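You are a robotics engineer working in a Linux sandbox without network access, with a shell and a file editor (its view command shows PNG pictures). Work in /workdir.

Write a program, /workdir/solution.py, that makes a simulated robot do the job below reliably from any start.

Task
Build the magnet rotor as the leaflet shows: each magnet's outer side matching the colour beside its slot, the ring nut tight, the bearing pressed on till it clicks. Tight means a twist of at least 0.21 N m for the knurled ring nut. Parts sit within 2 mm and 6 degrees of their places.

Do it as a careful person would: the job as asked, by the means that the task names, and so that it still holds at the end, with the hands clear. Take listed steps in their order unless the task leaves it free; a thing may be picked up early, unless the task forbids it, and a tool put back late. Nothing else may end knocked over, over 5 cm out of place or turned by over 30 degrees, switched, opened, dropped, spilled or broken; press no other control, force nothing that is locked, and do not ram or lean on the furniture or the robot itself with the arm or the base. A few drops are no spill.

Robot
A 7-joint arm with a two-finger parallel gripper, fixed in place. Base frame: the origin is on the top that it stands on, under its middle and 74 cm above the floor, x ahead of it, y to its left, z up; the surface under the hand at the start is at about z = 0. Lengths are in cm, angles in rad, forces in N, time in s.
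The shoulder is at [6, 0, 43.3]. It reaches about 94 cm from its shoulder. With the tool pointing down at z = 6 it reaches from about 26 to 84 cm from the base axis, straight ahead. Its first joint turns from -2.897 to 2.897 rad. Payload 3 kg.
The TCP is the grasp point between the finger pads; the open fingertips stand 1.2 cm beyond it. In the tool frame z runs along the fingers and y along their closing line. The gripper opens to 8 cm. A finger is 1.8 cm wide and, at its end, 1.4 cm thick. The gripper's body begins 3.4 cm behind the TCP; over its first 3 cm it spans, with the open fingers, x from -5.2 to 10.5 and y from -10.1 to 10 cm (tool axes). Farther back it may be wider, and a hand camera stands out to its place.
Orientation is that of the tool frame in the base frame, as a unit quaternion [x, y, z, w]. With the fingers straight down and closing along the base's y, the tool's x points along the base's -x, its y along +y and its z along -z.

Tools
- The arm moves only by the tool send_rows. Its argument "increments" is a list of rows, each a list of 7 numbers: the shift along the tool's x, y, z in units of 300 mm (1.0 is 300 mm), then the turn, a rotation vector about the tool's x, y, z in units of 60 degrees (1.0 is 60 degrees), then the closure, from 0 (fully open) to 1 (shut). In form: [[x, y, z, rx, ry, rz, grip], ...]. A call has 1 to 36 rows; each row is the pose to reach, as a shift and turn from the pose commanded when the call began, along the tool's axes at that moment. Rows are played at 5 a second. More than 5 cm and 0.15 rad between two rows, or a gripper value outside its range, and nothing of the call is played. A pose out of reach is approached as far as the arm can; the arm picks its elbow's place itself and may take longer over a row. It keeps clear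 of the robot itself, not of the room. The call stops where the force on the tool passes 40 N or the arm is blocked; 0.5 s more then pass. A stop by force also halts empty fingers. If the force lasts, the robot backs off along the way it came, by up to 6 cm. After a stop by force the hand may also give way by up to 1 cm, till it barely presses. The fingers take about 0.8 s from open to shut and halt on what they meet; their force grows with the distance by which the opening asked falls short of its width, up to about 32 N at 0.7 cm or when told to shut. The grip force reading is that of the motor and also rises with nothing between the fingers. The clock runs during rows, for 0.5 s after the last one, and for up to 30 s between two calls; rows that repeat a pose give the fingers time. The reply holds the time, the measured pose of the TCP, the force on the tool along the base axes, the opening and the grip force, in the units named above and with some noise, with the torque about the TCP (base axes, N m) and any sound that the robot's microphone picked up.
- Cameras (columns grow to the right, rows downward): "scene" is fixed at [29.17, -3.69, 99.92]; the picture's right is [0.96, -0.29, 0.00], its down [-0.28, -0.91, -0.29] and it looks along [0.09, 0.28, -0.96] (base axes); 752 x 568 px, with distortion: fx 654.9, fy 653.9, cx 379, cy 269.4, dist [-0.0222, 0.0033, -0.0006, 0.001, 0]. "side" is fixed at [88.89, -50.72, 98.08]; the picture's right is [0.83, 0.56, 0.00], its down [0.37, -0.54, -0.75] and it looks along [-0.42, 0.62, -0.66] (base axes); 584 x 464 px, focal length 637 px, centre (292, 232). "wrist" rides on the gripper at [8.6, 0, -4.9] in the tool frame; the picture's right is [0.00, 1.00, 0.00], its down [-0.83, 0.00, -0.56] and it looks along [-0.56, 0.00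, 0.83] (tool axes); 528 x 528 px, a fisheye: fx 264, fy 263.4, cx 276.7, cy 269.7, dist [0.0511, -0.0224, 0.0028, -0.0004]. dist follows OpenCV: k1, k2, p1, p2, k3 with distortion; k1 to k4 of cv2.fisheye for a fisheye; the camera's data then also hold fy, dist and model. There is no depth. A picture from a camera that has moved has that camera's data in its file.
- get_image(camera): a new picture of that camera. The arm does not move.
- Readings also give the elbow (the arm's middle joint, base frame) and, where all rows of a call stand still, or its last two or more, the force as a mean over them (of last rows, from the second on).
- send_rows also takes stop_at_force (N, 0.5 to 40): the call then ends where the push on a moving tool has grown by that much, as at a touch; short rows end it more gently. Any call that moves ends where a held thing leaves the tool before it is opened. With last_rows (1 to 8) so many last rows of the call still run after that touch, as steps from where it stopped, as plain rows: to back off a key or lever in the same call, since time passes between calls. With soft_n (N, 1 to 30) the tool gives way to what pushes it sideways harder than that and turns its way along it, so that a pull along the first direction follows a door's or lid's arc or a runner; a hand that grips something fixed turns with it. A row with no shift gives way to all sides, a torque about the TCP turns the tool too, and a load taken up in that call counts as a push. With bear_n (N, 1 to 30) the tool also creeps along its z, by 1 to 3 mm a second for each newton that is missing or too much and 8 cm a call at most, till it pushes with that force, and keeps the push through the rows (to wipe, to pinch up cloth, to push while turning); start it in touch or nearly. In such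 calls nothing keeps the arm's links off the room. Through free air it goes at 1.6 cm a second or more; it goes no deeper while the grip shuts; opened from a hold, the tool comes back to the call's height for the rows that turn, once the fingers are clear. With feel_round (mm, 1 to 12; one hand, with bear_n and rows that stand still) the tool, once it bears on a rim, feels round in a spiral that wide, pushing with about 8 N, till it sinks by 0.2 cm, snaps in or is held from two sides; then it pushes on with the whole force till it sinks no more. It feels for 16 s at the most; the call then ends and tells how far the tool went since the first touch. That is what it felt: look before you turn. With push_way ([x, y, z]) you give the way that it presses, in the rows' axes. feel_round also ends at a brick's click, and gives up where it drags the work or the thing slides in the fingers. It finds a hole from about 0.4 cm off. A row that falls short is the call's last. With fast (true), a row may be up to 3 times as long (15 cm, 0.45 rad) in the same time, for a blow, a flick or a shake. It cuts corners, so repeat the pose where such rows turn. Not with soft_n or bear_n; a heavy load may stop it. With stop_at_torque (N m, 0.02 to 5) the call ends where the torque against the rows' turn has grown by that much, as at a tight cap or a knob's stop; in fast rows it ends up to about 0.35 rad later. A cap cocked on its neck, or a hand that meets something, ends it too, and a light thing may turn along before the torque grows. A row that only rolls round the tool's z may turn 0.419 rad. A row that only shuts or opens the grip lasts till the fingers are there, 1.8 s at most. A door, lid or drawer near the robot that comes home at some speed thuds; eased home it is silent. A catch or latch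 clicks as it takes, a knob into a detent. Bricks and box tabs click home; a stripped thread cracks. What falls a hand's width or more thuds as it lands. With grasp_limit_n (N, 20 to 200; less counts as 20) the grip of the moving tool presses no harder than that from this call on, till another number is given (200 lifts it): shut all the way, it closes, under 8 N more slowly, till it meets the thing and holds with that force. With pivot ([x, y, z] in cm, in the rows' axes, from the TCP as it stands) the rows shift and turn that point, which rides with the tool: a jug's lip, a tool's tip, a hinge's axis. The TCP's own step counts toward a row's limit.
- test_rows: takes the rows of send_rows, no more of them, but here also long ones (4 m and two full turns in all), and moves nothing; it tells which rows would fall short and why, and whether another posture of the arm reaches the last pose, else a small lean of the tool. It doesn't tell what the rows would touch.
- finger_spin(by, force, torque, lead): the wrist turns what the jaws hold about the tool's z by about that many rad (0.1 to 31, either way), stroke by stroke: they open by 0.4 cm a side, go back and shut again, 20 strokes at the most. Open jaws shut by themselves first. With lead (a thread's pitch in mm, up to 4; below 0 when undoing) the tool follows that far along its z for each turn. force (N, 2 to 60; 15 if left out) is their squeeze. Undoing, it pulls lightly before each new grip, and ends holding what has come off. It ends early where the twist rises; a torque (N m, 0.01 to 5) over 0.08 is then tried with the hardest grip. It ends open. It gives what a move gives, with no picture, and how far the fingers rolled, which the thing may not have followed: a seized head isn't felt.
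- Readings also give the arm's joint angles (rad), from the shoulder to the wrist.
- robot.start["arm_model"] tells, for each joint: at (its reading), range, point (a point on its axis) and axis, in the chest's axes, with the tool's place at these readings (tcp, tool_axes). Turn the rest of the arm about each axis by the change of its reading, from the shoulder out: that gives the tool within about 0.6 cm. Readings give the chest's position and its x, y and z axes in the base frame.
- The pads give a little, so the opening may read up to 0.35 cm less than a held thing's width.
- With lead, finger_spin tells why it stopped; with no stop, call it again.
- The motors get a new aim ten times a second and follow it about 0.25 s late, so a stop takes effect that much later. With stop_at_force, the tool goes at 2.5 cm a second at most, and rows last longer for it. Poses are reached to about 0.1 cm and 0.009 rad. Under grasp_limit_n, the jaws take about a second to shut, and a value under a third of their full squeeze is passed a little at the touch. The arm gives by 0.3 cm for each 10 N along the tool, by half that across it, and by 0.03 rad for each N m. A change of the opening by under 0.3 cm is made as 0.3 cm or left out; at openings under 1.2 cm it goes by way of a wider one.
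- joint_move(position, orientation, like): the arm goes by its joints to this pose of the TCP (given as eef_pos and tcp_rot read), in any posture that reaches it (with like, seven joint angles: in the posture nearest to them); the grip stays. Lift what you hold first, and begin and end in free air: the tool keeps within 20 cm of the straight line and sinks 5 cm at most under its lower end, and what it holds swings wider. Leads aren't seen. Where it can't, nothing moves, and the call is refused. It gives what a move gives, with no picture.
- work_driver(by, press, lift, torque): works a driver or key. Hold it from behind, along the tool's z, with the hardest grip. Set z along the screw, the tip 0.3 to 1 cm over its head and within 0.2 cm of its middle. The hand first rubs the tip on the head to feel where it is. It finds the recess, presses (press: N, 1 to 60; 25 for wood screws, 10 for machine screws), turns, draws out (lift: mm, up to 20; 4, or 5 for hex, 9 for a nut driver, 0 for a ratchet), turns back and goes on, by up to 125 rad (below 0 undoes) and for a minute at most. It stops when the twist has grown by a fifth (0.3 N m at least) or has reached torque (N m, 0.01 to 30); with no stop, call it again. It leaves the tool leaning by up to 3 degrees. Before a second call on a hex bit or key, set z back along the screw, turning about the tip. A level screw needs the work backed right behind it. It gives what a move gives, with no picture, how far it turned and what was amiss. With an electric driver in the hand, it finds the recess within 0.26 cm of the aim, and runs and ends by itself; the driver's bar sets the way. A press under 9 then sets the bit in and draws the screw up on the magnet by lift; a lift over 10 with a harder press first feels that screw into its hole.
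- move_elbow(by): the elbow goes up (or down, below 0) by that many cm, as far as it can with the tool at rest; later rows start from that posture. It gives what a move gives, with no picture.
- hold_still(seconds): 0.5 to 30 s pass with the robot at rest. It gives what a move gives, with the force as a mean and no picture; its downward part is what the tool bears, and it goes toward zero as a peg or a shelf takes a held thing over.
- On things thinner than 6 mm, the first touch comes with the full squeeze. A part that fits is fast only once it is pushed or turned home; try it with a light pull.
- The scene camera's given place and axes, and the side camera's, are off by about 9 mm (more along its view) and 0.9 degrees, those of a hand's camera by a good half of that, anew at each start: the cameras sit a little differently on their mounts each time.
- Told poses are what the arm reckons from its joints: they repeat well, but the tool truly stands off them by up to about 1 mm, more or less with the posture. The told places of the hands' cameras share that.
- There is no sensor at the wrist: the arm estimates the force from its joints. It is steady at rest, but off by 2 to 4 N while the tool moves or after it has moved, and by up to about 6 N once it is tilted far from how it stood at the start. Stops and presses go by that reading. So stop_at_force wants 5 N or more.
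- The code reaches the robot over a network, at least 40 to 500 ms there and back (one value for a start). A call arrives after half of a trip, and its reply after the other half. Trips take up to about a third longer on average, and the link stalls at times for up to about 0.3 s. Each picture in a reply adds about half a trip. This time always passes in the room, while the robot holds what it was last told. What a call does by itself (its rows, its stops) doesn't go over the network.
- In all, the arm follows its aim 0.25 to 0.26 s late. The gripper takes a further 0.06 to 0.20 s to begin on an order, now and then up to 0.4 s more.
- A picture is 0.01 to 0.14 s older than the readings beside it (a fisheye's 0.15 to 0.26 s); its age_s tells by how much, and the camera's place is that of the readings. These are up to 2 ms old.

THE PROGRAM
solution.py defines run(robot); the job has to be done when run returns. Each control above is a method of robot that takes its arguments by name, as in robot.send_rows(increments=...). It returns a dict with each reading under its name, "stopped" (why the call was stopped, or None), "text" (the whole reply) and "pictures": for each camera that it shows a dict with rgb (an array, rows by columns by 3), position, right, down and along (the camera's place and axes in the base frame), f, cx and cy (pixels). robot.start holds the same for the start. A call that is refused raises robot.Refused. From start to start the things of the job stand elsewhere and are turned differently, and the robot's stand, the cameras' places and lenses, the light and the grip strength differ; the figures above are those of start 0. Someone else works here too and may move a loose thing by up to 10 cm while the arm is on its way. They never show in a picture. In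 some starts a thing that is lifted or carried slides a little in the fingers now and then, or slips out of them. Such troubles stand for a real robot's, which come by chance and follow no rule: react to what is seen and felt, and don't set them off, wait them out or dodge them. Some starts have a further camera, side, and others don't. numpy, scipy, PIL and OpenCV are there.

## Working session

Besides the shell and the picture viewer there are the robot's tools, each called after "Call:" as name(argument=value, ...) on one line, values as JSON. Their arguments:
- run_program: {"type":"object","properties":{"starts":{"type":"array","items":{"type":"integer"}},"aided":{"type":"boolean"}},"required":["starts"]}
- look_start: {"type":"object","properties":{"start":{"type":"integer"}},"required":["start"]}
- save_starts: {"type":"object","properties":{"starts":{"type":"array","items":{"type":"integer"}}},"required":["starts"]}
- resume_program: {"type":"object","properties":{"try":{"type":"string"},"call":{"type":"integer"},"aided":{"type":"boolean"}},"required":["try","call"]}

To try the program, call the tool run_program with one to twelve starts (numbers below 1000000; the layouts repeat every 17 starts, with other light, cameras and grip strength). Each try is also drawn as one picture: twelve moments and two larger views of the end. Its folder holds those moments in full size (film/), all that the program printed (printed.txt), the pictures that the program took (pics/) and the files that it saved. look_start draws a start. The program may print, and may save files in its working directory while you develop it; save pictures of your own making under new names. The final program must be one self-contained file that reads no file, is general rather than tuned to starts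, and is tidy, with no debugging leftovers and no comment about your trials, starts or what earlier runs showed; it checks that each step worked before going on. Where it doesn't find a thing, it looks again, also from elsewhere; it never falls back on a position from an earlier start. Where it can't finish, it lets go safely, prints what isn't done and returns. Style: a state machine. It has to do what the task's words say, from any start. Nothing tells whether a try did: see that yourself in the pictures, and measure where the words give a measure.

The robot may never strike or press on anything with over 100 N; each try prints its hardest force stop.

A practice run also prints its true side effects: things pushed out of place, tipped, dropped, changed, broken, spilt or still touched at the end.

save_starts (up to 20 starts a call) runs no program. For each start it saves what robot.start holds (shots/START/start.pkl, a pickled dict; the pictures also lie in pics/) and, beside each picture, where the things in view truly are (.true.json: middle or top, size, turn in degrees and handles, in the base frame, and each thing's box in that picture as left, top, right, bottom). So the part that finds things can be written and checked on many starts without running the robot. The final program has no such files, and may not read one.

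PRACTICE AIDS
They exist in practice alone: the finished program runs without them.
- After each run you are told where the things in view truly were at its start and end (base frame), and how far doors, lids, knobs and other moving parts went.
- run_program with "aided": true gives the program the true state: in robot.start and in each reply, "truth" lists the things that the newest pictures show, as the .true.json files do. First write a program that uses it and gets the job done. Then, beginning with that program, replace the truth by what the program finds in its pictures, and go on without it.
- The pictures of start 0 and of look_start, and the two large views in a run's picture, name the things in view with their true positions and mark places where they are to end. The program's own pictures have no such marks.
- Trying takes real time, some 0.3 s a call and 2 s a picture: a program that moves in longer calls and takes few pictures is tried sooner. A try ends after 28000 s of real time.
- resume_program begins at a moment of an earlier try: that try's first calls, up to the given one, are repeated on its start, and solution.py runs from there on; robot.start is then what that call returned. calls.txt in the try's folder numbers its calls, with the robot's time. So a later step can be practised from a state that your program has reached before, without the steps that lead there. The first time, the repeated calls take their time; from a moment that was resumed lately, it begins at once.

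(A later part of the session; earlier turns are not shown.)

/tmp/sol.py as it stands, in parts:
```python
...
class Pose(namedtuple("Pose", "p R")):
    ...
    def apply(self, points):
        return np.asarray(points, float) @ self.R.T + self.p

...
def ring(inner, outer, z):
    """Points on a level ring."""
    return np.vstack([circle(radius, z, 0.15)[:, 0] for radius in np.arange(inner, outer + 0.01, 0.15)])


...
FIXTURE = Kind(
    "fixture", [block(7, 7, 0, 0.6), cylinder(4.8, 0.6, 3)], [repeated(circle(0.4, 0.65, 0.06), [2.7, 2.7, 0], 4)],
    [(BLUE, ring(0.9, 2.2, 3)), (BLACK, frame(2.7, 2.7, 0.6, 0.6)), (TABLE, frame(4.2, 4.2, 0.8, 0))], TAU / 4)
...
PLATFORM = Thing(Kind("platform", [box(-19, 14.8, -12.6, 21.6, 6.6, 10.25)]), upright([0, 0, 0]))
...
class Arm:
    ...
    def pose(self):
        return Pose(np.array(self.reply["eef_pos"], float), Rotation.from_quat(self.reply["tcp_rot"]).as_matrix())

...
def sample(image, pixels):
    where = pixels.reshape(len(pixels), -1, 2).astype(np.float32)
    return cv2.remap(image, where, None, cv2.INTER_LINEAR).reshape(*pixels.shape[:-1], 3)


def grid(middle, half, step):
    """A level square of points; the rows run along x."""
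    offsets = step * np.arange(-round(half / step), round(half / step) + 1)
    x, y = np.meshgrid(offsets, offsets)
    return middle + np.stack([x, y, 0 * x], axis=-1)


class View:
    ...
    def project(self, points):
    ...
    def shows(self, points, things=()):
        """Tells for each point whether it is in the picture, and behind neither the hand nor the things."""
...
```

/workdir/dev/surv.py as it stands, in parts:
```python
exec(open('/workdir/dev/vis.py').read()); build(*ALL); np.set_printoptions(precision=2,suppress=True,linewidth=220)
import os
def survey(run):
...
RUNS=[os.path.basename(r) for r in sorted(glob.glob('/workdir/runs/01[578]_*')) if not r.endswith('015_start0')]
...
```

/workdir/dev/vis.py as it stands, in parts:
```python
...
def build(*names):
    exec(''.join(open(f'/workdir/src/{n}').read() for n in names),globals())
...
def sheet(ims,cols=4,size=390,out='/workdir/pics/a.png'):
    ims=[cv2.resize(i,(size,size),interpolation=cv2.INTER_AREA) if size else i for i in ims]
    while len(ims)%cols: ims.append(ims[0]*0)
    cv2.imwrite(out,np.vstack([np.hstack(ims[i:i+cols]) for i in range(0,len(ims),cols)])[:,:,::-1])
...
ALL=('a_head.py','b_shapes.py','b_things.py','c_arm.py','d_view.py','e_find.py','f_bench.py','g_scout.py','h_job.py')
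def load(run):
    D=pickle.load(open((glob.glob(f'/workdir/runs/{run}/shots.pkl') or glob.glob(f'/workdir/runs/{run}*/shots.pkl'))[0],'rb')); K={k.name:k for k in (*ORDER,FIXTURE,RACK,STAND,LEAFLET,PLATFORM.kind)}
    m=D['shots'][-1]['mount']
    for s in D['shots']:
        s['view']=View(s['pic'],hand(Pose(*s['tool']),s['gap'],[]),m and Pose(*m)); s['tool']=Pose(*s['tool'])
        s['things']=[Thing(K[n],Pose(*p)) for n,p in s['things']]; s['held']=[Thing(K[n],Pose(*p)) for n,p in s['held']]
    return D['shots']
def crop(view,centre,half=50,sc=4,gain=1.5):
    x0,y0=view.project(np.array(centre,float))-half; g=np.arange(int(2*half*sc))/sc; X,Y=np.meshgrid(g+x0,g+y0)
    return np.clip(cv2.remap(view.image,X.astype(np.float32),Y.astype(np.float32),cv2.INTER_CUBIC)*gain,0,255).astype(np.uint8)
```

```bash
cd /workdir; cat > /tmp/a.py <<'E'
exec(open('/workdir/dev/vis.py').read()); build(*ALL)
ims=[]
for r in ('018_start22','018_start27','018_start18','018_start28'):
    S=load(r); A=[s for s in S if s['tag'].startswith('approach ring')][-2:]+[s for s in S if s['tag'].startswith('carry ring')][-1:]+[s for s in S if s['tag'].startswith('inspect ring')][:2]
    for s in A:
        t=[t for t in s['truth'] if 'nut' in t['name']][0]; im=crop(s['view'],t['centre'],40,4,2.2); cv2.putText(im,f"{r[9:]} {s['tag'][:7]} {t.get('tilt')} z{t['centre'][2]}",(3,14),0,.5,(255,255,0),1); ims.append(im)
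sheet(ims,5,320)
E
python /tmp/a.py
```

```text
Traceback (most recent call last):
  File "/tmp/a.py", line 6, in <module>
    t=[t for t in s['truth'] if 'nut' in t['name']][0]; im=crop(s['view'],t['centre'],40,4,2.2); cv2.putText(im,f"{r[9:]} {s['tag'][:7]} {t.get('tilt')} z{t['centre'][2]}",(3,14),0,.5,(255,255,0),1); ims.append(im)
      ~~~~~~~~~~~~~~~~~~~~~~~~~~~~~~~~~~~~~~~~~~~~~^^^
IndexError: list index out of range
```

View /workdir/pics/a.png

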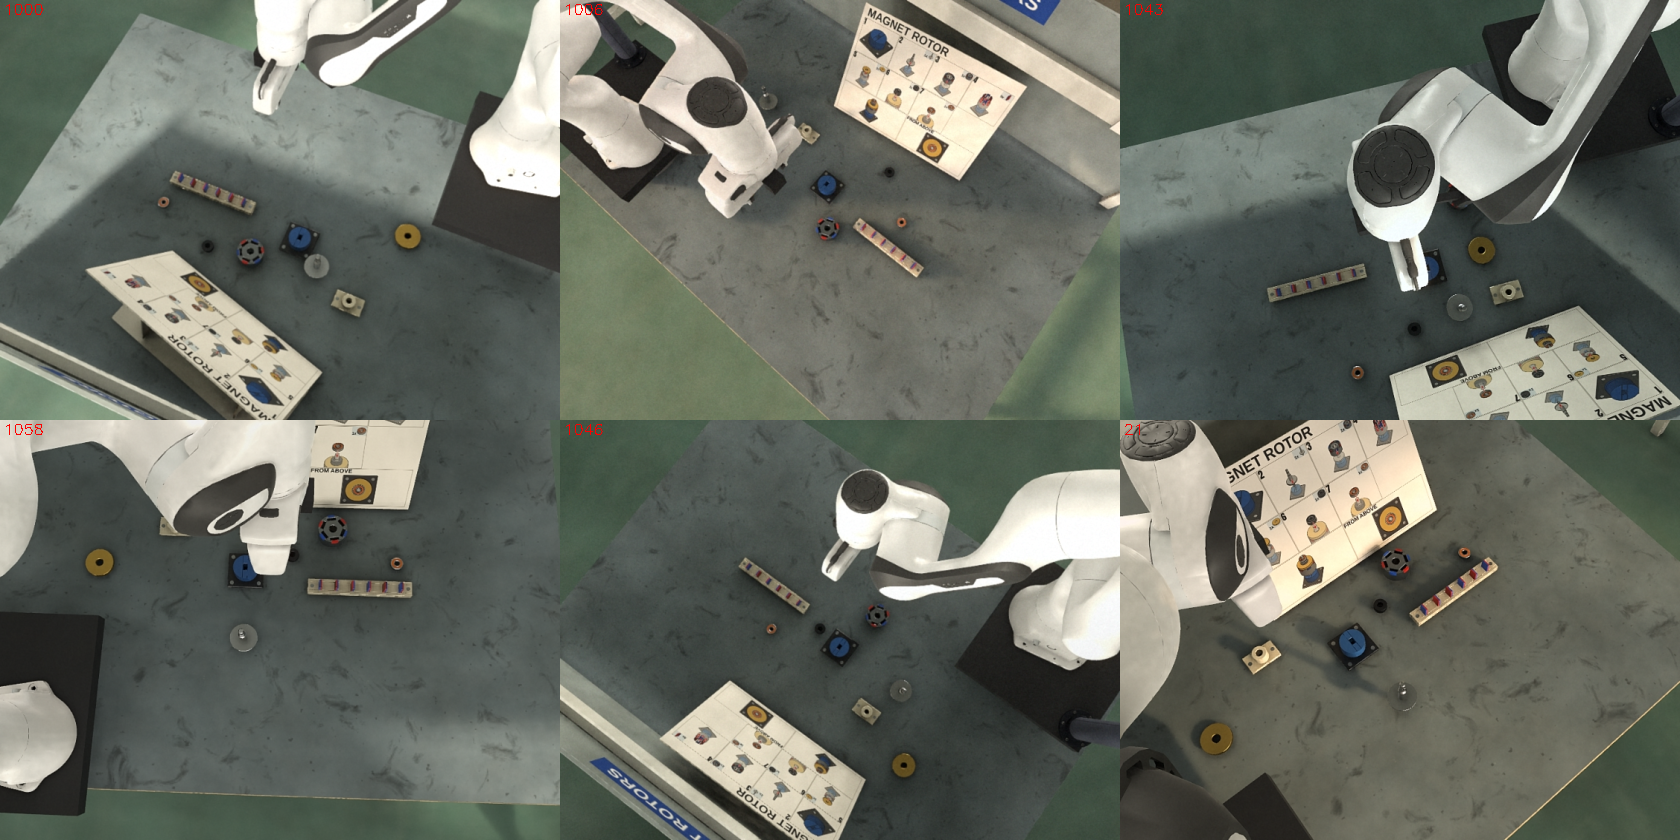

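```bash
cd /workdir; cat > /tmp/a.py <<'E'
exec(open('/workdir/dev/vis.py').read()); build(*ALL)
ims=[]
for r in ('018_start22','018_start27','018_start18','018_start28'):
    S=load(r); S=[s for s in S if any('nut' in t['name'] for t in s['truth'])]
    A=[s for s in S if s['tag'].startswith('approach ring')][-2:]+[s for s in S if s['tag'].startswith('search ring')][-1:]+[s for s in S if s['tag'].startswith('inspect ring')][:2]
    for s in (A+A)[:5]:
        t=[t for t in s['truth'] if 'nut' in t['name']][0]; im=crop(s['view'],t['centre'],32,5,2.5); cv2.putText(im,f"{r[9:]} {s['tag'][:7]} {t.get('tilt')} z{t['centre'][2]}",(3,14),0,.5,(255,255,0),1); ims.append(im)
sheet(ims,5,320)
E
python /tmp/a.py; for f in runs/01[578]*/log.txt; do echo -n "$(echo $f | cut -d/ -f2): "; sed -n '/^\[mount\] ring/,/^\[tighten/p' $f | grep -m1 "^  height" | awk '{printf "%.2f ",$2}'; sed -n '/^\[mount\] ring/,/^\[inspect/p' $f | grep -m1 stop_at_force | sed 's/.* p \(\[[^]]*\]\).*gap [0-9.]*/\1/' | cut -c1-50; done
```

```text
015_start0: 015_start11: 015_start12: 9.43 [34.07, -39.9, 11.22]
015_start13: 9.39 [40.02, 34.0, 11.09]
015_start2: 9.47 [39.94, 33.96, 11.09] stopped: stopped in row 13: 
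015_start3: 9.23 [50.03, 24.04, 11.06]
015_start4: 015_start5: 015_start6: 9.42 [39.96, 34.05, 11.04]
015_start7: 015_start8: 9.35 [45.34, -11.3, 11.05] stopped: stopped in row 13: 
015_start9: 017_start17: 017_start31: 9.54 [39.95, 33.95, 11.04]
017_start32: 9.51 [39.6, 38.21, 11.01]
018_start18: 8.91 [23.95, -34.93, 11.07]
018_start20: 018_start21: 018_start22: 8.85 [52.33, -4.25, 11.32]
018_start24: 9.43 [29.93, 28.95, 11.04]
018_start26: 8.89 [39.96, 33.92, 11.06]
018_start27: 9.51 [52.31, -4.25, 11.1] stopped: stopped in row 13: t
018_start28: 9.47 [39.62, 31.1, 11.02]
018_start29: 018_start33: 018_start34: 8.95 [39.98, 28.98, 11.1]
018_start8: 9.44 [45.29, -11.32, 10.98] stopped: stopped in row 13:
```

View /workdir/pics/a.png

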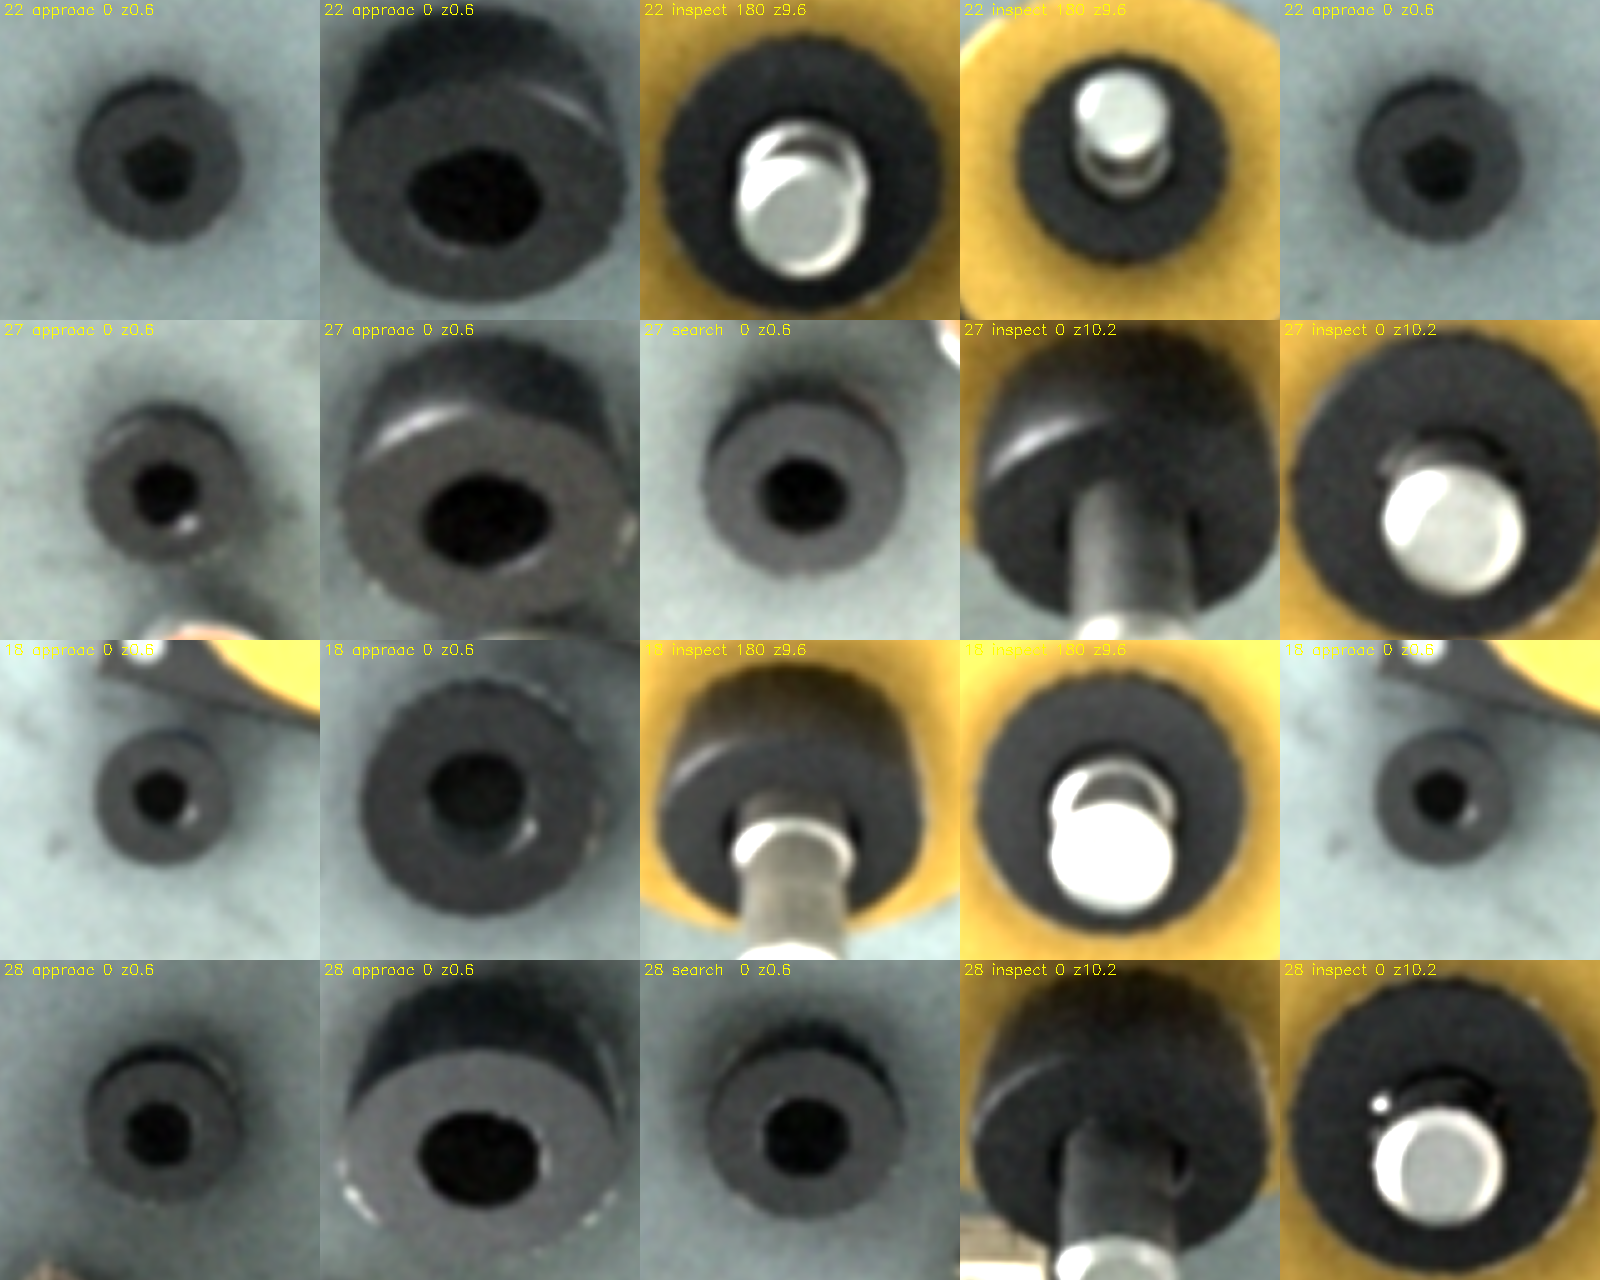

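```bash
cd /workdir; for r in 018_start8 018_start24 015_start8 017_start31 017_start32 018_start28 015_start2 015_start3 015_start12 015_start13 015_start6; do echo == $r; grep "finger_spin" runs/$r/log.txt | sed -e "s/.*'torque': //; s/'lead': 1.0} //; s/F \[[^]]*\]//" | cut -c1-260; done; grep -n "finger_spin" runs/018_start18/log.txt | grep -B2 -A1 stopped | cut -c1-330 | head -12;  grep -n "finger_spin" runs/018_start22/log.txt | grep  stopped | cut -c1-330 | head
```

```text
== 018_start8
0.3, p [45.31, -11.35, 10.67]  gap 4.22 fingers rolled: 18.326
0.3, p [45.32, -11.33, 10.46]  gap 4.22 fingers rolled: 15.708
0.3, p [45.34, -11.33, 10.52]  gap 4.26 fingers rolled: 7.505
0.26, p [45.29, -11.31, 10.7]  gap 4.22 fingers rolled: 14.486
0.26, p [45.29, -11.32, 10.71]  gap 4.22 fingers rolled: 15.708
0.23, p [45.39, -11.27, 10.88]  gap 4.19 fingers rolled: 15.533
0.215, p [45.29, -11.32, 10.73]  gap 4.19 stopped: the twist at the wrist rose to the torque asked for fingers rolled: 4.573
== 018_start24
0.3, p [29.96, 28.97, 10.8]  gap 4.21 fingers rolled: 18.5
0.3, p [30.01, 29.02, 10.39]  gap 4.21 fingers rolled: 15.708
0.3, p [30.01, 29.03, 10.85]  gap 4.26 fingers rolled: 14.067
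0.26, p [30.0, 28.98, 10.83]  gap 4.28 stopped: the twist at the wrist rose to the torque asked for fingers rolled: 3.508
== 015_start8
0.3, p [45.32, -11.34, 10.61]  gap 4.22 fingers rolled: 18.326
0.3, p [45.28, -11.32, 10.3]  gap 4.22 fingers rolled: 15.708
0.3, p [45.26, -11.34, 10.28]  gap 4.19 fingers rolled: 8.221
0.3, p [45.31, -11.3, 10.3]  gap 4.22 fingers rolled: 16.93
0.3, p [45.29, -11.27, 10.3]  gap 4.26 fingers rolled: 7.959
0.3, p [45.3, -11.31, 11.02]  gap 4.19 fingers rolled: 15.184
0.3, p [45.24, -11.33, 10.95]  gap 4.19 fingers rolled: 15.708
0.3, p [45.23, -11.32, 10.87]  gap 4.19 fingers rolled: 15.708
0.3, p [45.28, -11.24, 10.87]  gap 4.19 fingers rolled: 15.708
0.3, p [45.3, -11.31, 10.86]  gap 4.19 fingers rolled: 15.708
0.3, p [45.3, -11.18, 11.02]  gap 4.19 fingers rolled: 15.184
0.3, p [45.23, -11.34, 11.01]  gap 4.19 fingers rolled: 15.708
0.3, p [45.22, -11.33, 10.96]  gap 4.19 fingers rolled: 15.708
0.3, p [45.34, -11.32, 10.86]  gap 4.19 fingers rolled: 15.708
0.3, p [45.3, -11.33, 10.85]  gap 4.19 fingers rolled: 15.708
0.3, p [45.22, -11.34, 11.06]  gap 4.19 fingers rolled: 15.184
0.3, p [45.35, -11.27, 11.1]  gap 4.19 fingers rolled: 15.708
0.3, p [45.31, -11.31, 11.15]  gap 4.19 fingers rolled: 15.708
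0.3, p [45.27, -11.33, 11.21]  gap 4.19 fingers rolled: 15.708
0.3, p [45.29, -11.32, 11.16]  gap 4.19 fingers rolled: 15.708
0.3, p [45.33, -11.2, 10.93]  gap 4.19 fingers rolled: 15.184
0.3, p [45.25, -11.33, 10.77]  gap 4.19 fingers rolled: 15.708
0.3, p [45.26, -11.32, 10.63]  gap 4.22 fingers rolled: 15.708
0.3, p [45.38, -11.26, 10.57]  gap 4.22 fingers rolled: 15.708
0.3, p [45.31, -11.31, 10.46]  gap 4.22 fingers rolled: 15.708
0.3, p [45.28, -11.29, 10.96]  gap 4.19 fingers rolled: 15.184
0.3, p [45.26, -11.36, 10.92]  gap 4.19 fingers rolled: 15.708
0.3, p [45.38, -11.29, 10.88]  gap 4.19 fingers rolled: 15.708
0.3, p [45.32, -11.39, 10.88]  gap 4.19 fingers rolled: 15.708
0.3, p [45.22, -11.34, 10.91]  gap 4.19 fingers rolled: 15.708
0.3, p [45.37, -11.26, 11.06]  gap 4.19 fingers rolled: 15.184
0.3, p [45.42, -11.24, 11.04]  gap 4.19 fingers rolled: 15.708
0.3, p [45.31, -11.3, 10.93]  gap 4.19 fingers rolled: 15.708
0.3, p [45.33, -11.26, 10.9]  gap 4.19 fingers rolled: 15.708
0.3, p [45.3, -11.28, 10.85]  gap 4.19 fingers rolled: 15.708
0.3, p [45.27, -11.3, 11.03]  gap 4.19 fingers rolled: 15.184
0.3, p [45.32, -11.29, 10.98]  gap 4.19 fingers rolled: 15.708
0.3, p [45.29, -11.31, 10.9]  gap 4.19 fingers rolled: 15.708
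0.3, p [45.32, -11.31, 10.9]  gap 4.19 fingers rolled: 15.708
0.3, p [45.29, -11.32, 10.94]  gap 4.19 fingers rolled: 15.708
0.3, p [45.28, -11.33, 11.0]  gap 4.19 fingers rolled: 15.184
0.3, p [45.18, -11.35, 10.93]  gap 4.19 fingers rolled: 15.708
0.3, p [45.18, -11.36, 10.86]  gap 4.19 fingers rolled: 15.708
0.3, p [45.29, -11.33, 10.87]  gap 4.19 fingers rolled: 15.708
0.3, p [45.34, -11.24, 10.88]  gap 4.19 fingers rolled: 15.708
== 017_start31
0.3, p [39.89, 33.88, 10.79]  gap 4.21 fingers rolled: 18.5
0.3, p [40.0, 34.01, 10.62]  gap 4.21 fingers rolled: 15.708
0.3, p [39.99, 33.98, 10.71]  gap 4.18 stopped: the twist at the wrist rose to the torque asked for fingers rolled: 4.555
== 017_start32
0.3, p [39.59, 38.12, 10.78]  gap 4.21 fingers rolled: 18.151
0.3, p [39.64, 38.17, 10.5]  gap 4.21 fingers rolled: 15.708
0.3, p [39.6, 38.17, 10.67]  gap 4.28 stopped: the twist at the wrist rose to the torque asked for fingers rolled: 4.416
== 018_start28
0.3, p [39.64, 31.13, 10.66]  gap 4.22 fingers rolled: 18.326
0.3, p [39.6, 31.0, 10.57]  gap 4.22 fingers rolled: 15.708
0.3, p [39.64, 31.11, 10.65]  gap 4.2 stopped: the twist at the wrist rose to the torque asked for fingers rolled: 4.102
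== 015_start2
0.3, p [39.96, 33.89, 10.81]  gap 4.21 fingers rolled: 17.977
0.3, p [39.98, 33.95, 10.64]  gap 4.21 fingers rolled: 15.708
0.3, p [39.98, 33.95, 10.57]  gap 4.21 stopped: the twist at the wrist rose to the torque asked for fingers rolled: 4.224
== 015_start3
0.3, p [49.97, 24.02, 10.73]  gap 4.22 fingers rolled: 18.151
0.3, p [50.03, 24.0, 10.51]  gap 4.2 fingers rolled: 15.708
0.3, p [50.06, 23.93, 10.43]  gap 4.2 stopped: the twist at the wrist rose to the torque asked for fingers rolled: 4.224
== 015_start12
0.3, p [34.01, -39.9, 10.66]  gap 4.19 fingers rolled: 18.151
0.3, p [33.99, -39.94, 10.4]  gap 4.19 fingers rolled: 15.708
0.3, p [34.02, -39.89, 10.21]  gap 4.19 stopped: the twist at the wrist rose to the torque asked for fingers rolled: 5.114
== 015_start13
0.3, p [39.98, 33.93, 10.86]  gap 4.21 fingers rolled: 17.977
0.3, p [40.0, 34.0, 10.63]  gap 4.21 fingers rolled: 15.708
0.3, p [39.99, 33.91, 10.59]  gap 4.28 stopped: it turns too hard, or the strokes slip, at about 0.28 N m fingers rolled: 4.102
0.3, p [39.99, 33.97, 10.97]  gap 4.18 stopped: the twist at the wrist rose to the torque asked for fingers rolled: 2.321
== 015_start6
0.3, p [39.97, 34.0, 10.83]  gap 4.21 fingers rolled: 17.977
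0.3, p [39.95, 34.03, 10.58]  gap 4.21 fingers rolled: 15.708
0.3, p [39.93, 33.98, 10.5]  gap 4.2 stopped: the twist at the wrist rose to the torque asked for fingers rolled: 6.475
770:    #1272 t6423 finger_spin {'by': 25, 'force': 15, 'torque': 0.26, 'lead': 1.0} p [23.88, -35.06, 10.67] F [-0.3, 0.6, 0.0] gap 4.22 fingers rolled: 15.708
771:    #1278 t6490 finger_spin {'by': 25, 'force': 15, 'torque': 0.26, 'lead': 1.0} p [23.89, -35.0, 10.36] F [-0.3, 1.6, -0.5] gap 4.22 fingers rolled: 15.708
772:    #1280 t6492 finger_spin {'by': 25, 'force': 15, 'torque': 0.23, 'lead': 1.0} p [23.97, -35.09, 11.49] F [-0.4, 1.7, -0.2] gap 1.3 stopped: the force on the tool passed its limit at 123 N (the readings are from after the stop); the commanded pose is now the measured one
784:    #1303 t6586 finger_spin {'by': 25, 'force': 15, 'torque': 0.3, 'lead': 1.0} p [23.91, -34.92, 10.73] F [-0.3, 1.9, 0.7] gap 4.18 fingers rolled: 19.373
552:    #866 t4741 finger_spin {'by': 25, 'force': 15, 'torque': 0.3, 'lead': 1.0} p [52.24, -4.28, 10.72] F [-2.9, 0.2, -0.6] gap 2.71 stopped: the force on the tool passed its limit at 40 N (the readings are from after the stop); the commanded pose is now the measured one
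640:    #1054 t7208 finger_spin {'by': 25, 'force': 15, 'torque': 0.26, 'lead': 1.0} p [52.33, -4.24, 10.67] F [-1.5, 0.5, -2.4] gap 2.71 stopped: the force on the tool passed its limit at 40 N (the readings are from after the stop); the commanded pose is now the measured one
```

```bash
cd /workdir; grep -n "TROUBLE\|TEST" runs/018_start29/log.txt | head -8; n=$(grep -n "has turned" runs/018_start29/log.txt | head -1 | cut -d: -f1); sed -n "$((n-26)),$((n+4))p" runs/018_start29/log.txt | cut -c1-200
```

```text
116:  TEST DROP from [ 31.62 -59.98  10.25]
244:  TROUBLE the magnet has turned in the fingers
247:  TROUBLE there is no place to set the magnet down
250:  TROUBLE there is no place to set the magnet down
253:  TROUBLE there is no place to set the magnet down
256:  TROUBLE there is no place to set the magnet down
259:  TROUBLE there is no place to set the magnet down
262:  TROUBLE there is no place to set the magnet down
  base core n1 top [ 34.   -39.97   8.2 ] moved [-0.05  0.03  0.  ] at [ 34.   -39.97   5.2 ] err [ 0.    0.03 -0.  ] dyaw 0 tilt 0/0 
[mount] magnet 6 t463 cpu78 call 250 p [ 32.33 -41.06  12.87] yaw -149 lean 0.00 gap 1.5
    #252 t467 send_rows {'stop_at_force': 8} p [32.3, -41.08, 11.24] F [-1.1, 1.2, 1.3] gap 1.5 stopped: stopped in row 5: the force on the tool changed by as much as was asked; the commanded pose now
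    #253 t469 send_rows {'stop_at_force': 8} p [32.31, -41.09, 9.74] F [-0.7, 0.9, -0.3] gap 1.5
[inspect] magnet 6 t471 cpu78 call 254 p [ 32.31 -41.08   9.73] yaw -149 lean 0.00 gap 2.41
  shot 58 call 256
  shot 59 call 259
  base core n2 top [ 34.03 -40.05   8.2 ] moved [ 0.03 -0.08  0.  ] at [ 34.03 -40.05   5.2 ] err [ 0.03 -0.05 -0.  ] dyaw -0 tilt 0/0 
  height 5.2 at [ 32.25 -41.04   5.2 ] err [ 0.05  0.06 -0.05] dyaw -1 tilt 0/0
[accept] magnet 6 t476 cpu78 call 259 p [ 37.37 -37.93  17.51] yaw -149 lean 0.00 gap 2.41
[choose] magnet 7 t476 cpu78 call 259 p [ 37.37 -37.93  17.51] yaw -149 lean 0.00 gap 2.41
  rescue cost 1.95 w 0.5 gap 1.9 lean 0.42 at [ 34.77 -59.76   1.56] tilt 3.14 4s
[approach] magnet 7 t476 cpu82 call 259 p [ 37.37 -37.93  17.51] yaw -149 lean 0.00 gap 2.41
  shot 60 call 264
  refit magnet n1 q 0.90 like 1.00 moved [ 0.01 -0.01  0.  ] turned 0.00 at [ 35.72 -59.74   0.79] err [ 0.07 -0.09 -0.01] dyaw -0 tilt 90/90 
  shot 61 call 266
  refit magnet n2 q 0.73 like 0.60 moved [-0.01  0.03  0.  ] turned 0.01 at [ 35.71 -59.72   0.79] err [ 0.06 -0.06 -0.01] dyaw -0 tilt 90/90 
[grasp] magnet 7 t493 cpu83 call 266 p [ 34.72 -59.75   5.56] yaw 2 lean 0.41 gap 1.92
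    #268 t498 send_rows {'stop_at_force': 8} p [34.8, -59.73, 1.49] F [-0.1, 1.2, -0.4] gap 1.92
[set_down] magnet 7 t503 cpu83 call 271 p [ 34.77 -59.72   3.59] yaw 2 lean 0.41 gap 0.42
  shot 62 call 279
  INHAND magnet true [-0.31  0.04  1.03] tilt 1 model [-0.18 -0.    0.88] gap 0.42
  refit magnet n1 q 0.75 like 0.72 moved [ 0.   -0.05  0.33] turned 0.00 at [ 31.12 -59.9   18.26] err [-0.08 -0.01  0.51] dyaw 0 tilt 1/180 
  refit magnet n1 q 0.68 like 0.67 moved [-0.01 -0.05 -0.07] turned 0.03 at [ 31.15 -59.9   17.86] err [-0.09 -0.01  0.11] dyaw 0 tilt 1/178 
  shot 63 call 281
  INHAND magnet true [-0.29  0.03  1.02] tilt 1 model [0.12 0.05 0.75] gap 0.42
  TROUBLE the magnet has turned in the fingers
[recover] magnet 7 t519 cpu84 call 281 p [ 30.39 -59.9    7.38] yaw 3 lean -0.91 gap 0.42
[set_down] magnet 7 t522 cpu84 call 282 p [ 30.43 -59.9   16.99] yaw 3 lean -0.91 gap 0.42
  TROUBLE there is no place to set the magnet down
[recover] magnet 7 t522 cpu84 call 282 p [ 30.43 -59.9   16.99] yaw 3 lean -0.91 gap 0.42
```

```bash
cd /workdir; grep -n "refit shaft\|fallen\|rescue\|TROUBLE" runs/018_start33/log.txt | cut -c1-200 | head -22; echo; n=$(grep -n "met something" runs/018_start34/log.txt | head -1 | cut -d: -f1); sed -n "$((n-14)),\$p" runs/018_start34/log.txt | grep "refit\|fallen\|rescue\|TROUBLE\|stop_at\|^.grasp" | cut -c1-200 | head -46
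```

```text
31:  refit shaft n1 q 0.66 like 1.00 moved [-0.05  0.03  0.  ] turned 0.00 at [21.46 25.43  0.82] err [-0.04  0.03 -0.05] dyaw -0 tilt 0/0 
33:  refit shaft n2 q 0.67 like 1.00 moved [-0.02 -0.01  0.  ] turned 0.00 at [21.44 25.42  0.82] err [-0.06  0.02 -0.05] dyaw -0 tilt 0/0 
53:  fallen None
62:  fallen None
89:  TROUBLE the shaft is not to be found
106:  fallen None
115:  fallen centre [27.29 30.46  2.11] up [ 0.72  0.63 -0.31] low 0.00 at [24.52 26.09  3.78] err [-0.11 -0.04  0.01] dyaw 0 tilt 107/108
117:  rescue cost 1.08 w 1.4 gap 2.8 lean -0.54 at [27.72 31.13  2.39] tilt 1.00 2s
120:  refit shaft n1 q 0.60 like 1.00 moved [-0.01 -0.03  0.  ] turned 0.00 at [24.53 26.05  3.78] err [-0.12 -0.07  0.01] dyaw 0 tilt 107/108 
122:  refit shaft n2 q 0.56 like 1.00 moved [-0.01  0.02  0.  ] turned 0.01 at [24.54 26.05  3.78] err [-0.13 -0.06  0.01] dyaw 0 tilt 107/108 
128:  refit shaft n1 q 0.52 like 1.00 moved [0.05 0.03 0.06] turned 0.00 at [58.67  2.13 13.36] err [-0.02  0.09  0.  ] dyaw 0 tilt 57/57 
129:  refit shaft n1 q 0.60 like 1.00 moved [0.06 0.01 0.05] turned 0.03 at [58.73  2.03 13.21] err [-0.01  0.07 -0.01] dyaw 0 tilt 57/55 
132:  refit shaft n1 q 0.44 like 1.00 moved [-0.03 -0.01  0.03] turned 0.00 at [58.65  2.16  4.54] err [-0.03  0.11 -0.02] dyaw 0 tilt 57/57 
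133:  refit shaft n1 q 0.56 like 1.00 moved [-0.01 -0.03  0.04] turned 0.04 at [58.72  2.03  4.36] err [-0.02  0.09 -0.02] dyaw -0 tilt 57/55 
150:  fallen centre [60.92 -1.78  3.31] up [ 0.16 -0.84  0.51] low 0.00 at [58.57  2.26  0.54] err [-0.08  0.12  0.01] dyaw -0 tilt 59/59
152:  rescue cost 0.91 w 1.4 gap 2.8 lean 0.23 at [61.16 -2.2   3.67] tilt 0.00 1s
155:  refit shaft n1 q 0.73 like 0.09 moved [ 0.04 -0.02  0.  ] turned 0.00 at [58.61  2.23  0.54] err [-0.05  0.1   0.01] dyaw 0 tilt 59/59 REJECTED
156:  TROUBLE the shaft is not where it was
172:  fallen centre [60.94 -1.78  3.31] up [0.36 0.78 0.51] low 0.00 at [58.59  2.26  0.54] err [-0.06  0.12  0.01] dyaw -0 tilt 59/59
174:  rescue cost 0.99 w 1.4 gap 2.8 lean -0.03 at [61.18 -2.2   3.93] tilt 0.00 1s
177:  refit shaft n1 q 0.79 like 0.28 moved [-0.01 -0.05  0.  ] turned 0.00 at [58.58  2.21  0.54] err [-0.07  0.07  0.01] dyaw -0 tilt 59/59 
179:  refit shaft n2 q 0.75 like 0.17 moved [-0.01  0.01  0.  ] turned 0.00 at [58.58  2.23  0.54] err [-0.08  0.09  0.01] dyaw -0 tilt 59/59 REJECTED

  rescue cost 3.08 w 1.6 gap 2.3 lean 0.45 at [70.53 30.36  1.57] tilt 3.14 3s
  refit magnet n1 q 0.82 like 1.00 moved [0.07 0.01 0.  ] turned 0.00 at [70.02 30.76  0.23] err [ 0.03 -0.03 -0.07] dyaw 174 tilt 90/90 
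  refit magnet n2 q 0.76 like 1.00 moved [-0.02 -0.    0.  ] turned 0.01 at [69.98 30.74  0.23] err [ 0.   -0.04 -0.07] dyaw 174 tilt 90/90 
[grasp] magnet 6 t705 cpu96 call 385 p [70.49 30.39  5.57] yaw 147 lean 0.44 gap 2.41
    #389 t712 send_rows {'stop_at_force': 8} p [70.62, 30.4, 2.09] F [1.3, 0.2, -0.4] gap 2.41 stopped: stopped in row 7: the force on the tool changed by as much as was asked; the commanded pose now 
  TROUBLE the fingers met something at the magnet
  fallen centre [71.17 29.96  0.23] up [-1.  0.  0.] low 0.00 at [69.96 30.76  0.23] err [-0.03 -0.04 -0.07] dyaw 148 tilt 90/90
  rescue cost 0.41 w 3.0 gap 4.4 lean -0.01 at [64.53 36.63  1.31] tilt 1.57 2s
  refit magnet n1 q 0.89 like 0.75 moved [ 0.04 -0.03  0.  ] turned 0.04 at [65.81 37.37  0.23] err [-0.02 -0.09 -0.07] dyaw -173 tilt 90/90 
  refit magnet n2 q 0.85 like 0.96 moved [0.03 0.04 0.  ] turned 0.05 at [65.8  37.47  0.23] err [ 0.01 -0.06 -0.07] dyaw -170 tilt 90/90 
[grasp] magnet 6 t768 cpu103 call 422 p [64.54 36.64  5.35] yaw 124 lean -0.01 gap 4.36
    #424 t772 send_rows {'stop_at_force': 8} p [64.6, 36.66, 1.34] F [-0.5, 0.3, 1.4] gap 4.36
  refit magnet n1 q 0.82 like 0.75 moved [-0.    0.03 -0.01] turned 0.00 at [62.88  5.89 15.92] err [0.07 0.04 0.02] dyaw -20 tilt 90/90 
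  refit magnet n1 q 0.99 like 0.69 moved [-0.01  0.03 -0.01] turned 0.01 at [62.87  5.89 15.92] err [0.07 0.04 0.02] dyaw -25 tilt 90/90 
    #434 t790 send_rows {'stop_at_force': 8} p [63.01, 4.4, 1.39] F [-0.1, -2.2, 1.8] gap 2.84
  fallen centre [62.95  4.36  0.23] up [ 1. -0.  0.] low 0.00 at [62.87  5.81  0.23] err [-0.05 -0.04 -0.07] dyaw -176 tilt 90/90
  rescue cost 3.25 w 1.6 gap 2.3 lean 0.45 at [70.55 30.37  1.57] tilt 3.14 2s
  refit magnet n1 q 0.88 like 1.00 moved [-0.    0.02  0.  ] turned 0.00 at [69.96 30.77  0.23] err [-0.03 -0.02 -0.07] dyaw 148 tilt 90/90 
  refit magnet n2 q 0.81 like 1.00 moved [ 0.08 -0.05  0.  ] turned 0.01 at [70.03 30.72  0.23] err [ 0.05 -0.07 -0.07] dyaw 149 tilt 90/90 
[grasp] magnet 6 t848 cpu110 call 469 p [70.49 30.35  5.58] yaw 146 lean 0.44 gap 2.34
    #472 t854 send_rows {'stop_at_force': 8} p [70.64, 30.34, 2.11] F [1.7, -0.6, 1.0] gap 2.34 stopped: stopped in row 7: the force on the tool changed by as much as was asked; the commanded pose now
  TROUBLE the fingers met something at the magnet
  fallen centre [71.15 29.96  0.23] up [-1. -0.  0.] low 0.00 at [69.94 30.75  0.23] err [-0.05 -0.04 -0.07] dyaw 1 tilt 90/90
  rescue cost 2.34 w 1.6 gap 3.0 lean 0.49 at [62.98  3.86  1.58] tilt 0.00 3s
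  refit magnet n1 q 0.96 like 0.75 moved [-0.02  0.12  0.  ] turned 0.02 at [62.83  5.93  0.23] err [-0.07  0.09 -0.07] dyaw -175 tilt 90/90 
  refit magnet n2 q 0.88 like 1.00 moved [-0.01  0.    0.  ] turned 0.00 at [62.81  5.93  0.23] err [-0.07  0.09 -0.07] dyaw -174 tilt 90/90 
[grasp] magnet 6 t912 cpu118 call 506 p [62.99  3.87  5.59] yaw -87 lean 0.47 gap 3.04
    #508 t917 send_rows {'stop_at_force': 8} p [63.0, 3.97, 1.62] F [0.6, -0.7, 1.3] gap 3.04
  refit magnet n1 q 0.47 like 0.99 moved [-0.01 -0.   -0.19] turned 0.00 at [66.27 25.97 14.83] err [-0.03  0.07 -0.32] dyaw 0 tilt 180/0 
  refit magnet n1 q 0.65 like 0.94 moved [ 0.   -0.01 -0.28] turned 0.02 at [66.28 25.93 14.75] err [-0.02  0.06 -0.4 ] dyaw 0 tilt 180/1 
    #524 t945 send_rows {'stop_at_force': 8} p [66.31, 24.55, 3.65] F [1.7, -3.6, 1.5] gap 1.49
  fallen centre [66.25 25.9   2.83] up [ 0. -0.  1.] low 1.40 at [66.25 25.9   1.38] err [-0.05 -0.   -0.07] dyaw 1 tilt 180/0
  refit magnet n1 q 0.91 like 0.94 moved [-0.03  0.02  0.  ] turned 0.02 at [66.22 25.92  1.38] err [-0.08  0.02 -0.07] dyaw 0 tilt 180/0 
  refit magnet n2 q 0.90 like 0.79 moved [ 0.    0.04 -0.  ] turned 0.02 at [66.23 25.96  1.38] err [-0.07  0.06 -0.07] dyaw -1 tilt 180/0 
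[grasp] magnet 6 t1008 cpu125 call 562 p [66.25 25.93  8.53] yaw -86 lean 0.20 gap 3.0
    #564 t1013 send_rows {'stop_at_force': 8} p [66.22, 25.97, 4.62] F [0.3, -1.9, 1.5] gap 3.0
  refit magnet n1 q 0.77 like 0.74 moved [-0.04 -0.02 -0.  ] turned 0.00 at [40.94 27.19 13.83] err [-0.06 -0.01 -0.02] dyaw -1 tilt 180/0 
  refit magnet n1 q 0.84 like 0.54 moved [ 0.01 -0.1   0.08] turned 0.05 at [41.02 27.06 13.91] err [-0.01 -0.09  0.06] dyaw -1 tilt 180/3 
    #578 t1033 send_rows {'stop_at_force': 8} p [41.01, 27.26, 9.78] F [0.1, -2.6, 1.7] gap 1.52
  rescue cost 3.07 w 1.6 gap 2.3 lean 0.45 at [70.52 30.36  1.57] tilt 3.14 3s
  refit magnet n1 q 0.89 like 1.00 moved [0.03 0.01 0.  ] turned 0.00 at [69.97 30.76  0.23] err [-0.01 -0.03 -0.07] dyaw 1 tilt 90/90 
  refit magnet n2 q 0.78 like 1.00 moved [ 0.03 -0.03  0.  ] turned 0.01 at [70.   30.72  0.23] err [ 0.02 -0.06 -0.07] dyaw 1 tilt 90/90 
[grasp] magnet 7 t1055 cpu130 call 591 p [70.52 30.38  5.51] yaw 147 lean 0.44 gap 2.41
    #593 t1060 send_rows {'stop_at_force': 8} p [70.63, 30.38, 2.1] F [0.7, -1.8, 1.2] gap 2.41 stopped: stopped in row 7: the force on the tool changed by as much as was asked; the commanded pose now
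  TROUBLE the fingers met something at the magnet
  fallen centre [71.18 29.94  0.23] up [-1. -0.  0.] low 0.00 at [72.4  29.14  0.23] err [-0.02 -0.06 -0.07] dyaw -179 tilt 90/90
```

```bash
cd /workdir; cat > /tmp/a.py <<'E'
exec(open('/workdir/dev/surv.py').read())
ims=[]
def busy(v,k=5): return cv2.morphologyEx(np.log(v.image+4).mean(axis=2),cv2.MORPH_GRADIENT,cv2.getStructuringElement(cv2.MORPH_ELLIPSE,(k,k)))
for r in RUNS:
    V,things,T=survey(r); s=T['shaft']; out=[]
    for grp in (V[:5],V[-4:]):
        B=[np.dstack([busy(v)]*3) for v in grp]
        def tn(P,hide=()): return np.concatenate([sample(b,v.project(P))[v.shows(P,[PLATFORM,*hide]),0] for v,b in zip(grp,B)])
        F=[t for t in things if t.kind is FIXTURE][0]
        g=grid(F.pose.p,20,1.).reshape(-1,3)
        out.append(np.array([*np.percentile(tn(g,things),[50,90]),*[np.percentile(tn(s.pose.apply(ring(0.1,0.45,z))),25) for z in (5,6.5,7.7,9.4,10.8)],np.percentile(tn(s.pose.apply(ring(2.65,2.65,4))),25)]))
    print(r[4:].ljust(8),*out)
    if r in('018_start21','015_start2','015_start11'):
        for v in (V[2],V[-4],V[-2]): ims.append(np.dstack([np.clip(busy(v)*500,0,255).astype(np.uint8)]*3))
sheet(ims,3,420)
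E
python /tmp/a.py
```

```text
start11  [0.04 0.16 0.22 0.44 0.54 0.4  0.26 0.47] [0.04 0.14 0.09 0.2  0.33 0.21 0.24 0.43]
start12  [0.04 0.17 0.22 0.58 0.49 0.4  0.3  0.27] [0.03 0.13 0.08 0.12 0.36 0.16 0.35 0.25]
start13  [0.05 0.16 0.17 0.53 0.58 0.36 0.29 0.42] [0.05 0.13 0.1  0.17 0.24 0.19 0.16 0.36]
start2   [0.05 0.16 0.21 0.41 0.5  0.38 0.46 0.13] [0.04 0.12 0.08 0.18 0.39 0.41 0.29 0.22]
start3   [0.07 0.15 0.28 0.45 0.87 0.4  0.57 0.26] [0.07 0.13 0.44 0.42 0.47 0.47 0.29 0.35]
start4   [0.05 0.17 0.17 0.51 0.62 0.48 0.31 0.27] [0.04 0.13 0.05 0.07 0.23 0.25 0.45 0.24]
start5   [0.04 0.15 0.29 0.51 0.59 0.4  0.34 0.26] [0.03 0.11 0.11 0.15 0.47 0.22 0.25 0.23]
start6   [0.04 0.16 0.2  0.55 0.67 0.43 0.43 0.19] [0.03 0.13 0.16 0.17 0.58 0.27 0.29 0.31]
start7   [0.06 0.16 0.19 0.67 0.78 0.34 0.39 0.32] [0.05 0.13 0.17 0.21 0.51 0.3  0.35 0.35]
start8   [0.05 0.13 0.13 0.46 0.51 0.31 0.27 0.21] [0.05 0.11 0.09 0.11 0.32 0.14 0.23 0.21]
start9   [0.04 0.12 0.13 0.42 0.46 0.3  0.27 0.2 ] [0.04 0.1  0.11 0.22 0.27 0.32 0.16 0.13]
start17  [0.03 0.12 0.16 0.4  0.46 0.5  0.37 0.34] [0.03 0.1  0.04 0.12 0.26 0.16 0.45 0.26]
start31  [0.05 0.18 0.21 0.38 0.44 0.28 0.21 0.32] [0.05 0.14 0.07 0.17 0.24 0.1  0.13 0.31]
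start32  [0.04 0.14 0.33 0.45 0.48 0.41 0.28 0.3 ] [0.03 0.11 0.08 0.18 0.32 0.13 0.1  0.2 ]Traceback (most recent call last):
  File "/tmp/a.py", line 11, in <module>
    out.append(np.array([*np.percentile(tn(g,things),[50,90]),*[np.percentile(tn(s.pose.apply(ring(0.1,0.45,z))),25) for z in (5,6.5,7.7,9.4,10.8)],np.percentile(tn(s.pose.apply(ring(2.65,2.65,4))),25)]))
                                                                ~~~~~~~~~~~~~^^^^^^^^^^^^^^^^^^^^^^^^^^^^^^^^^^^^^^^
    return _quantile_unchecked(
        a, q, axis, out, overwrite_input, method, keepdims, weights)
    return _ureduce(a,
                    func=_quantile_ureduce_func,
    ...<5 lines>...
                    overwrite_input=overwrite_input,
                    method=method)
    r = func(a, **kwargs)
    result = _quantile(arr,
                       quantiles=q,
    ...<2 lines>...
                       out=out,
                       weights=wgt)
    slices_having_nans = np.isnan(arr[-1, ...])
                                  ~~~^^^^^^^^^
IndexError: index -1 is out of bounds for axis 0 with size 0
```

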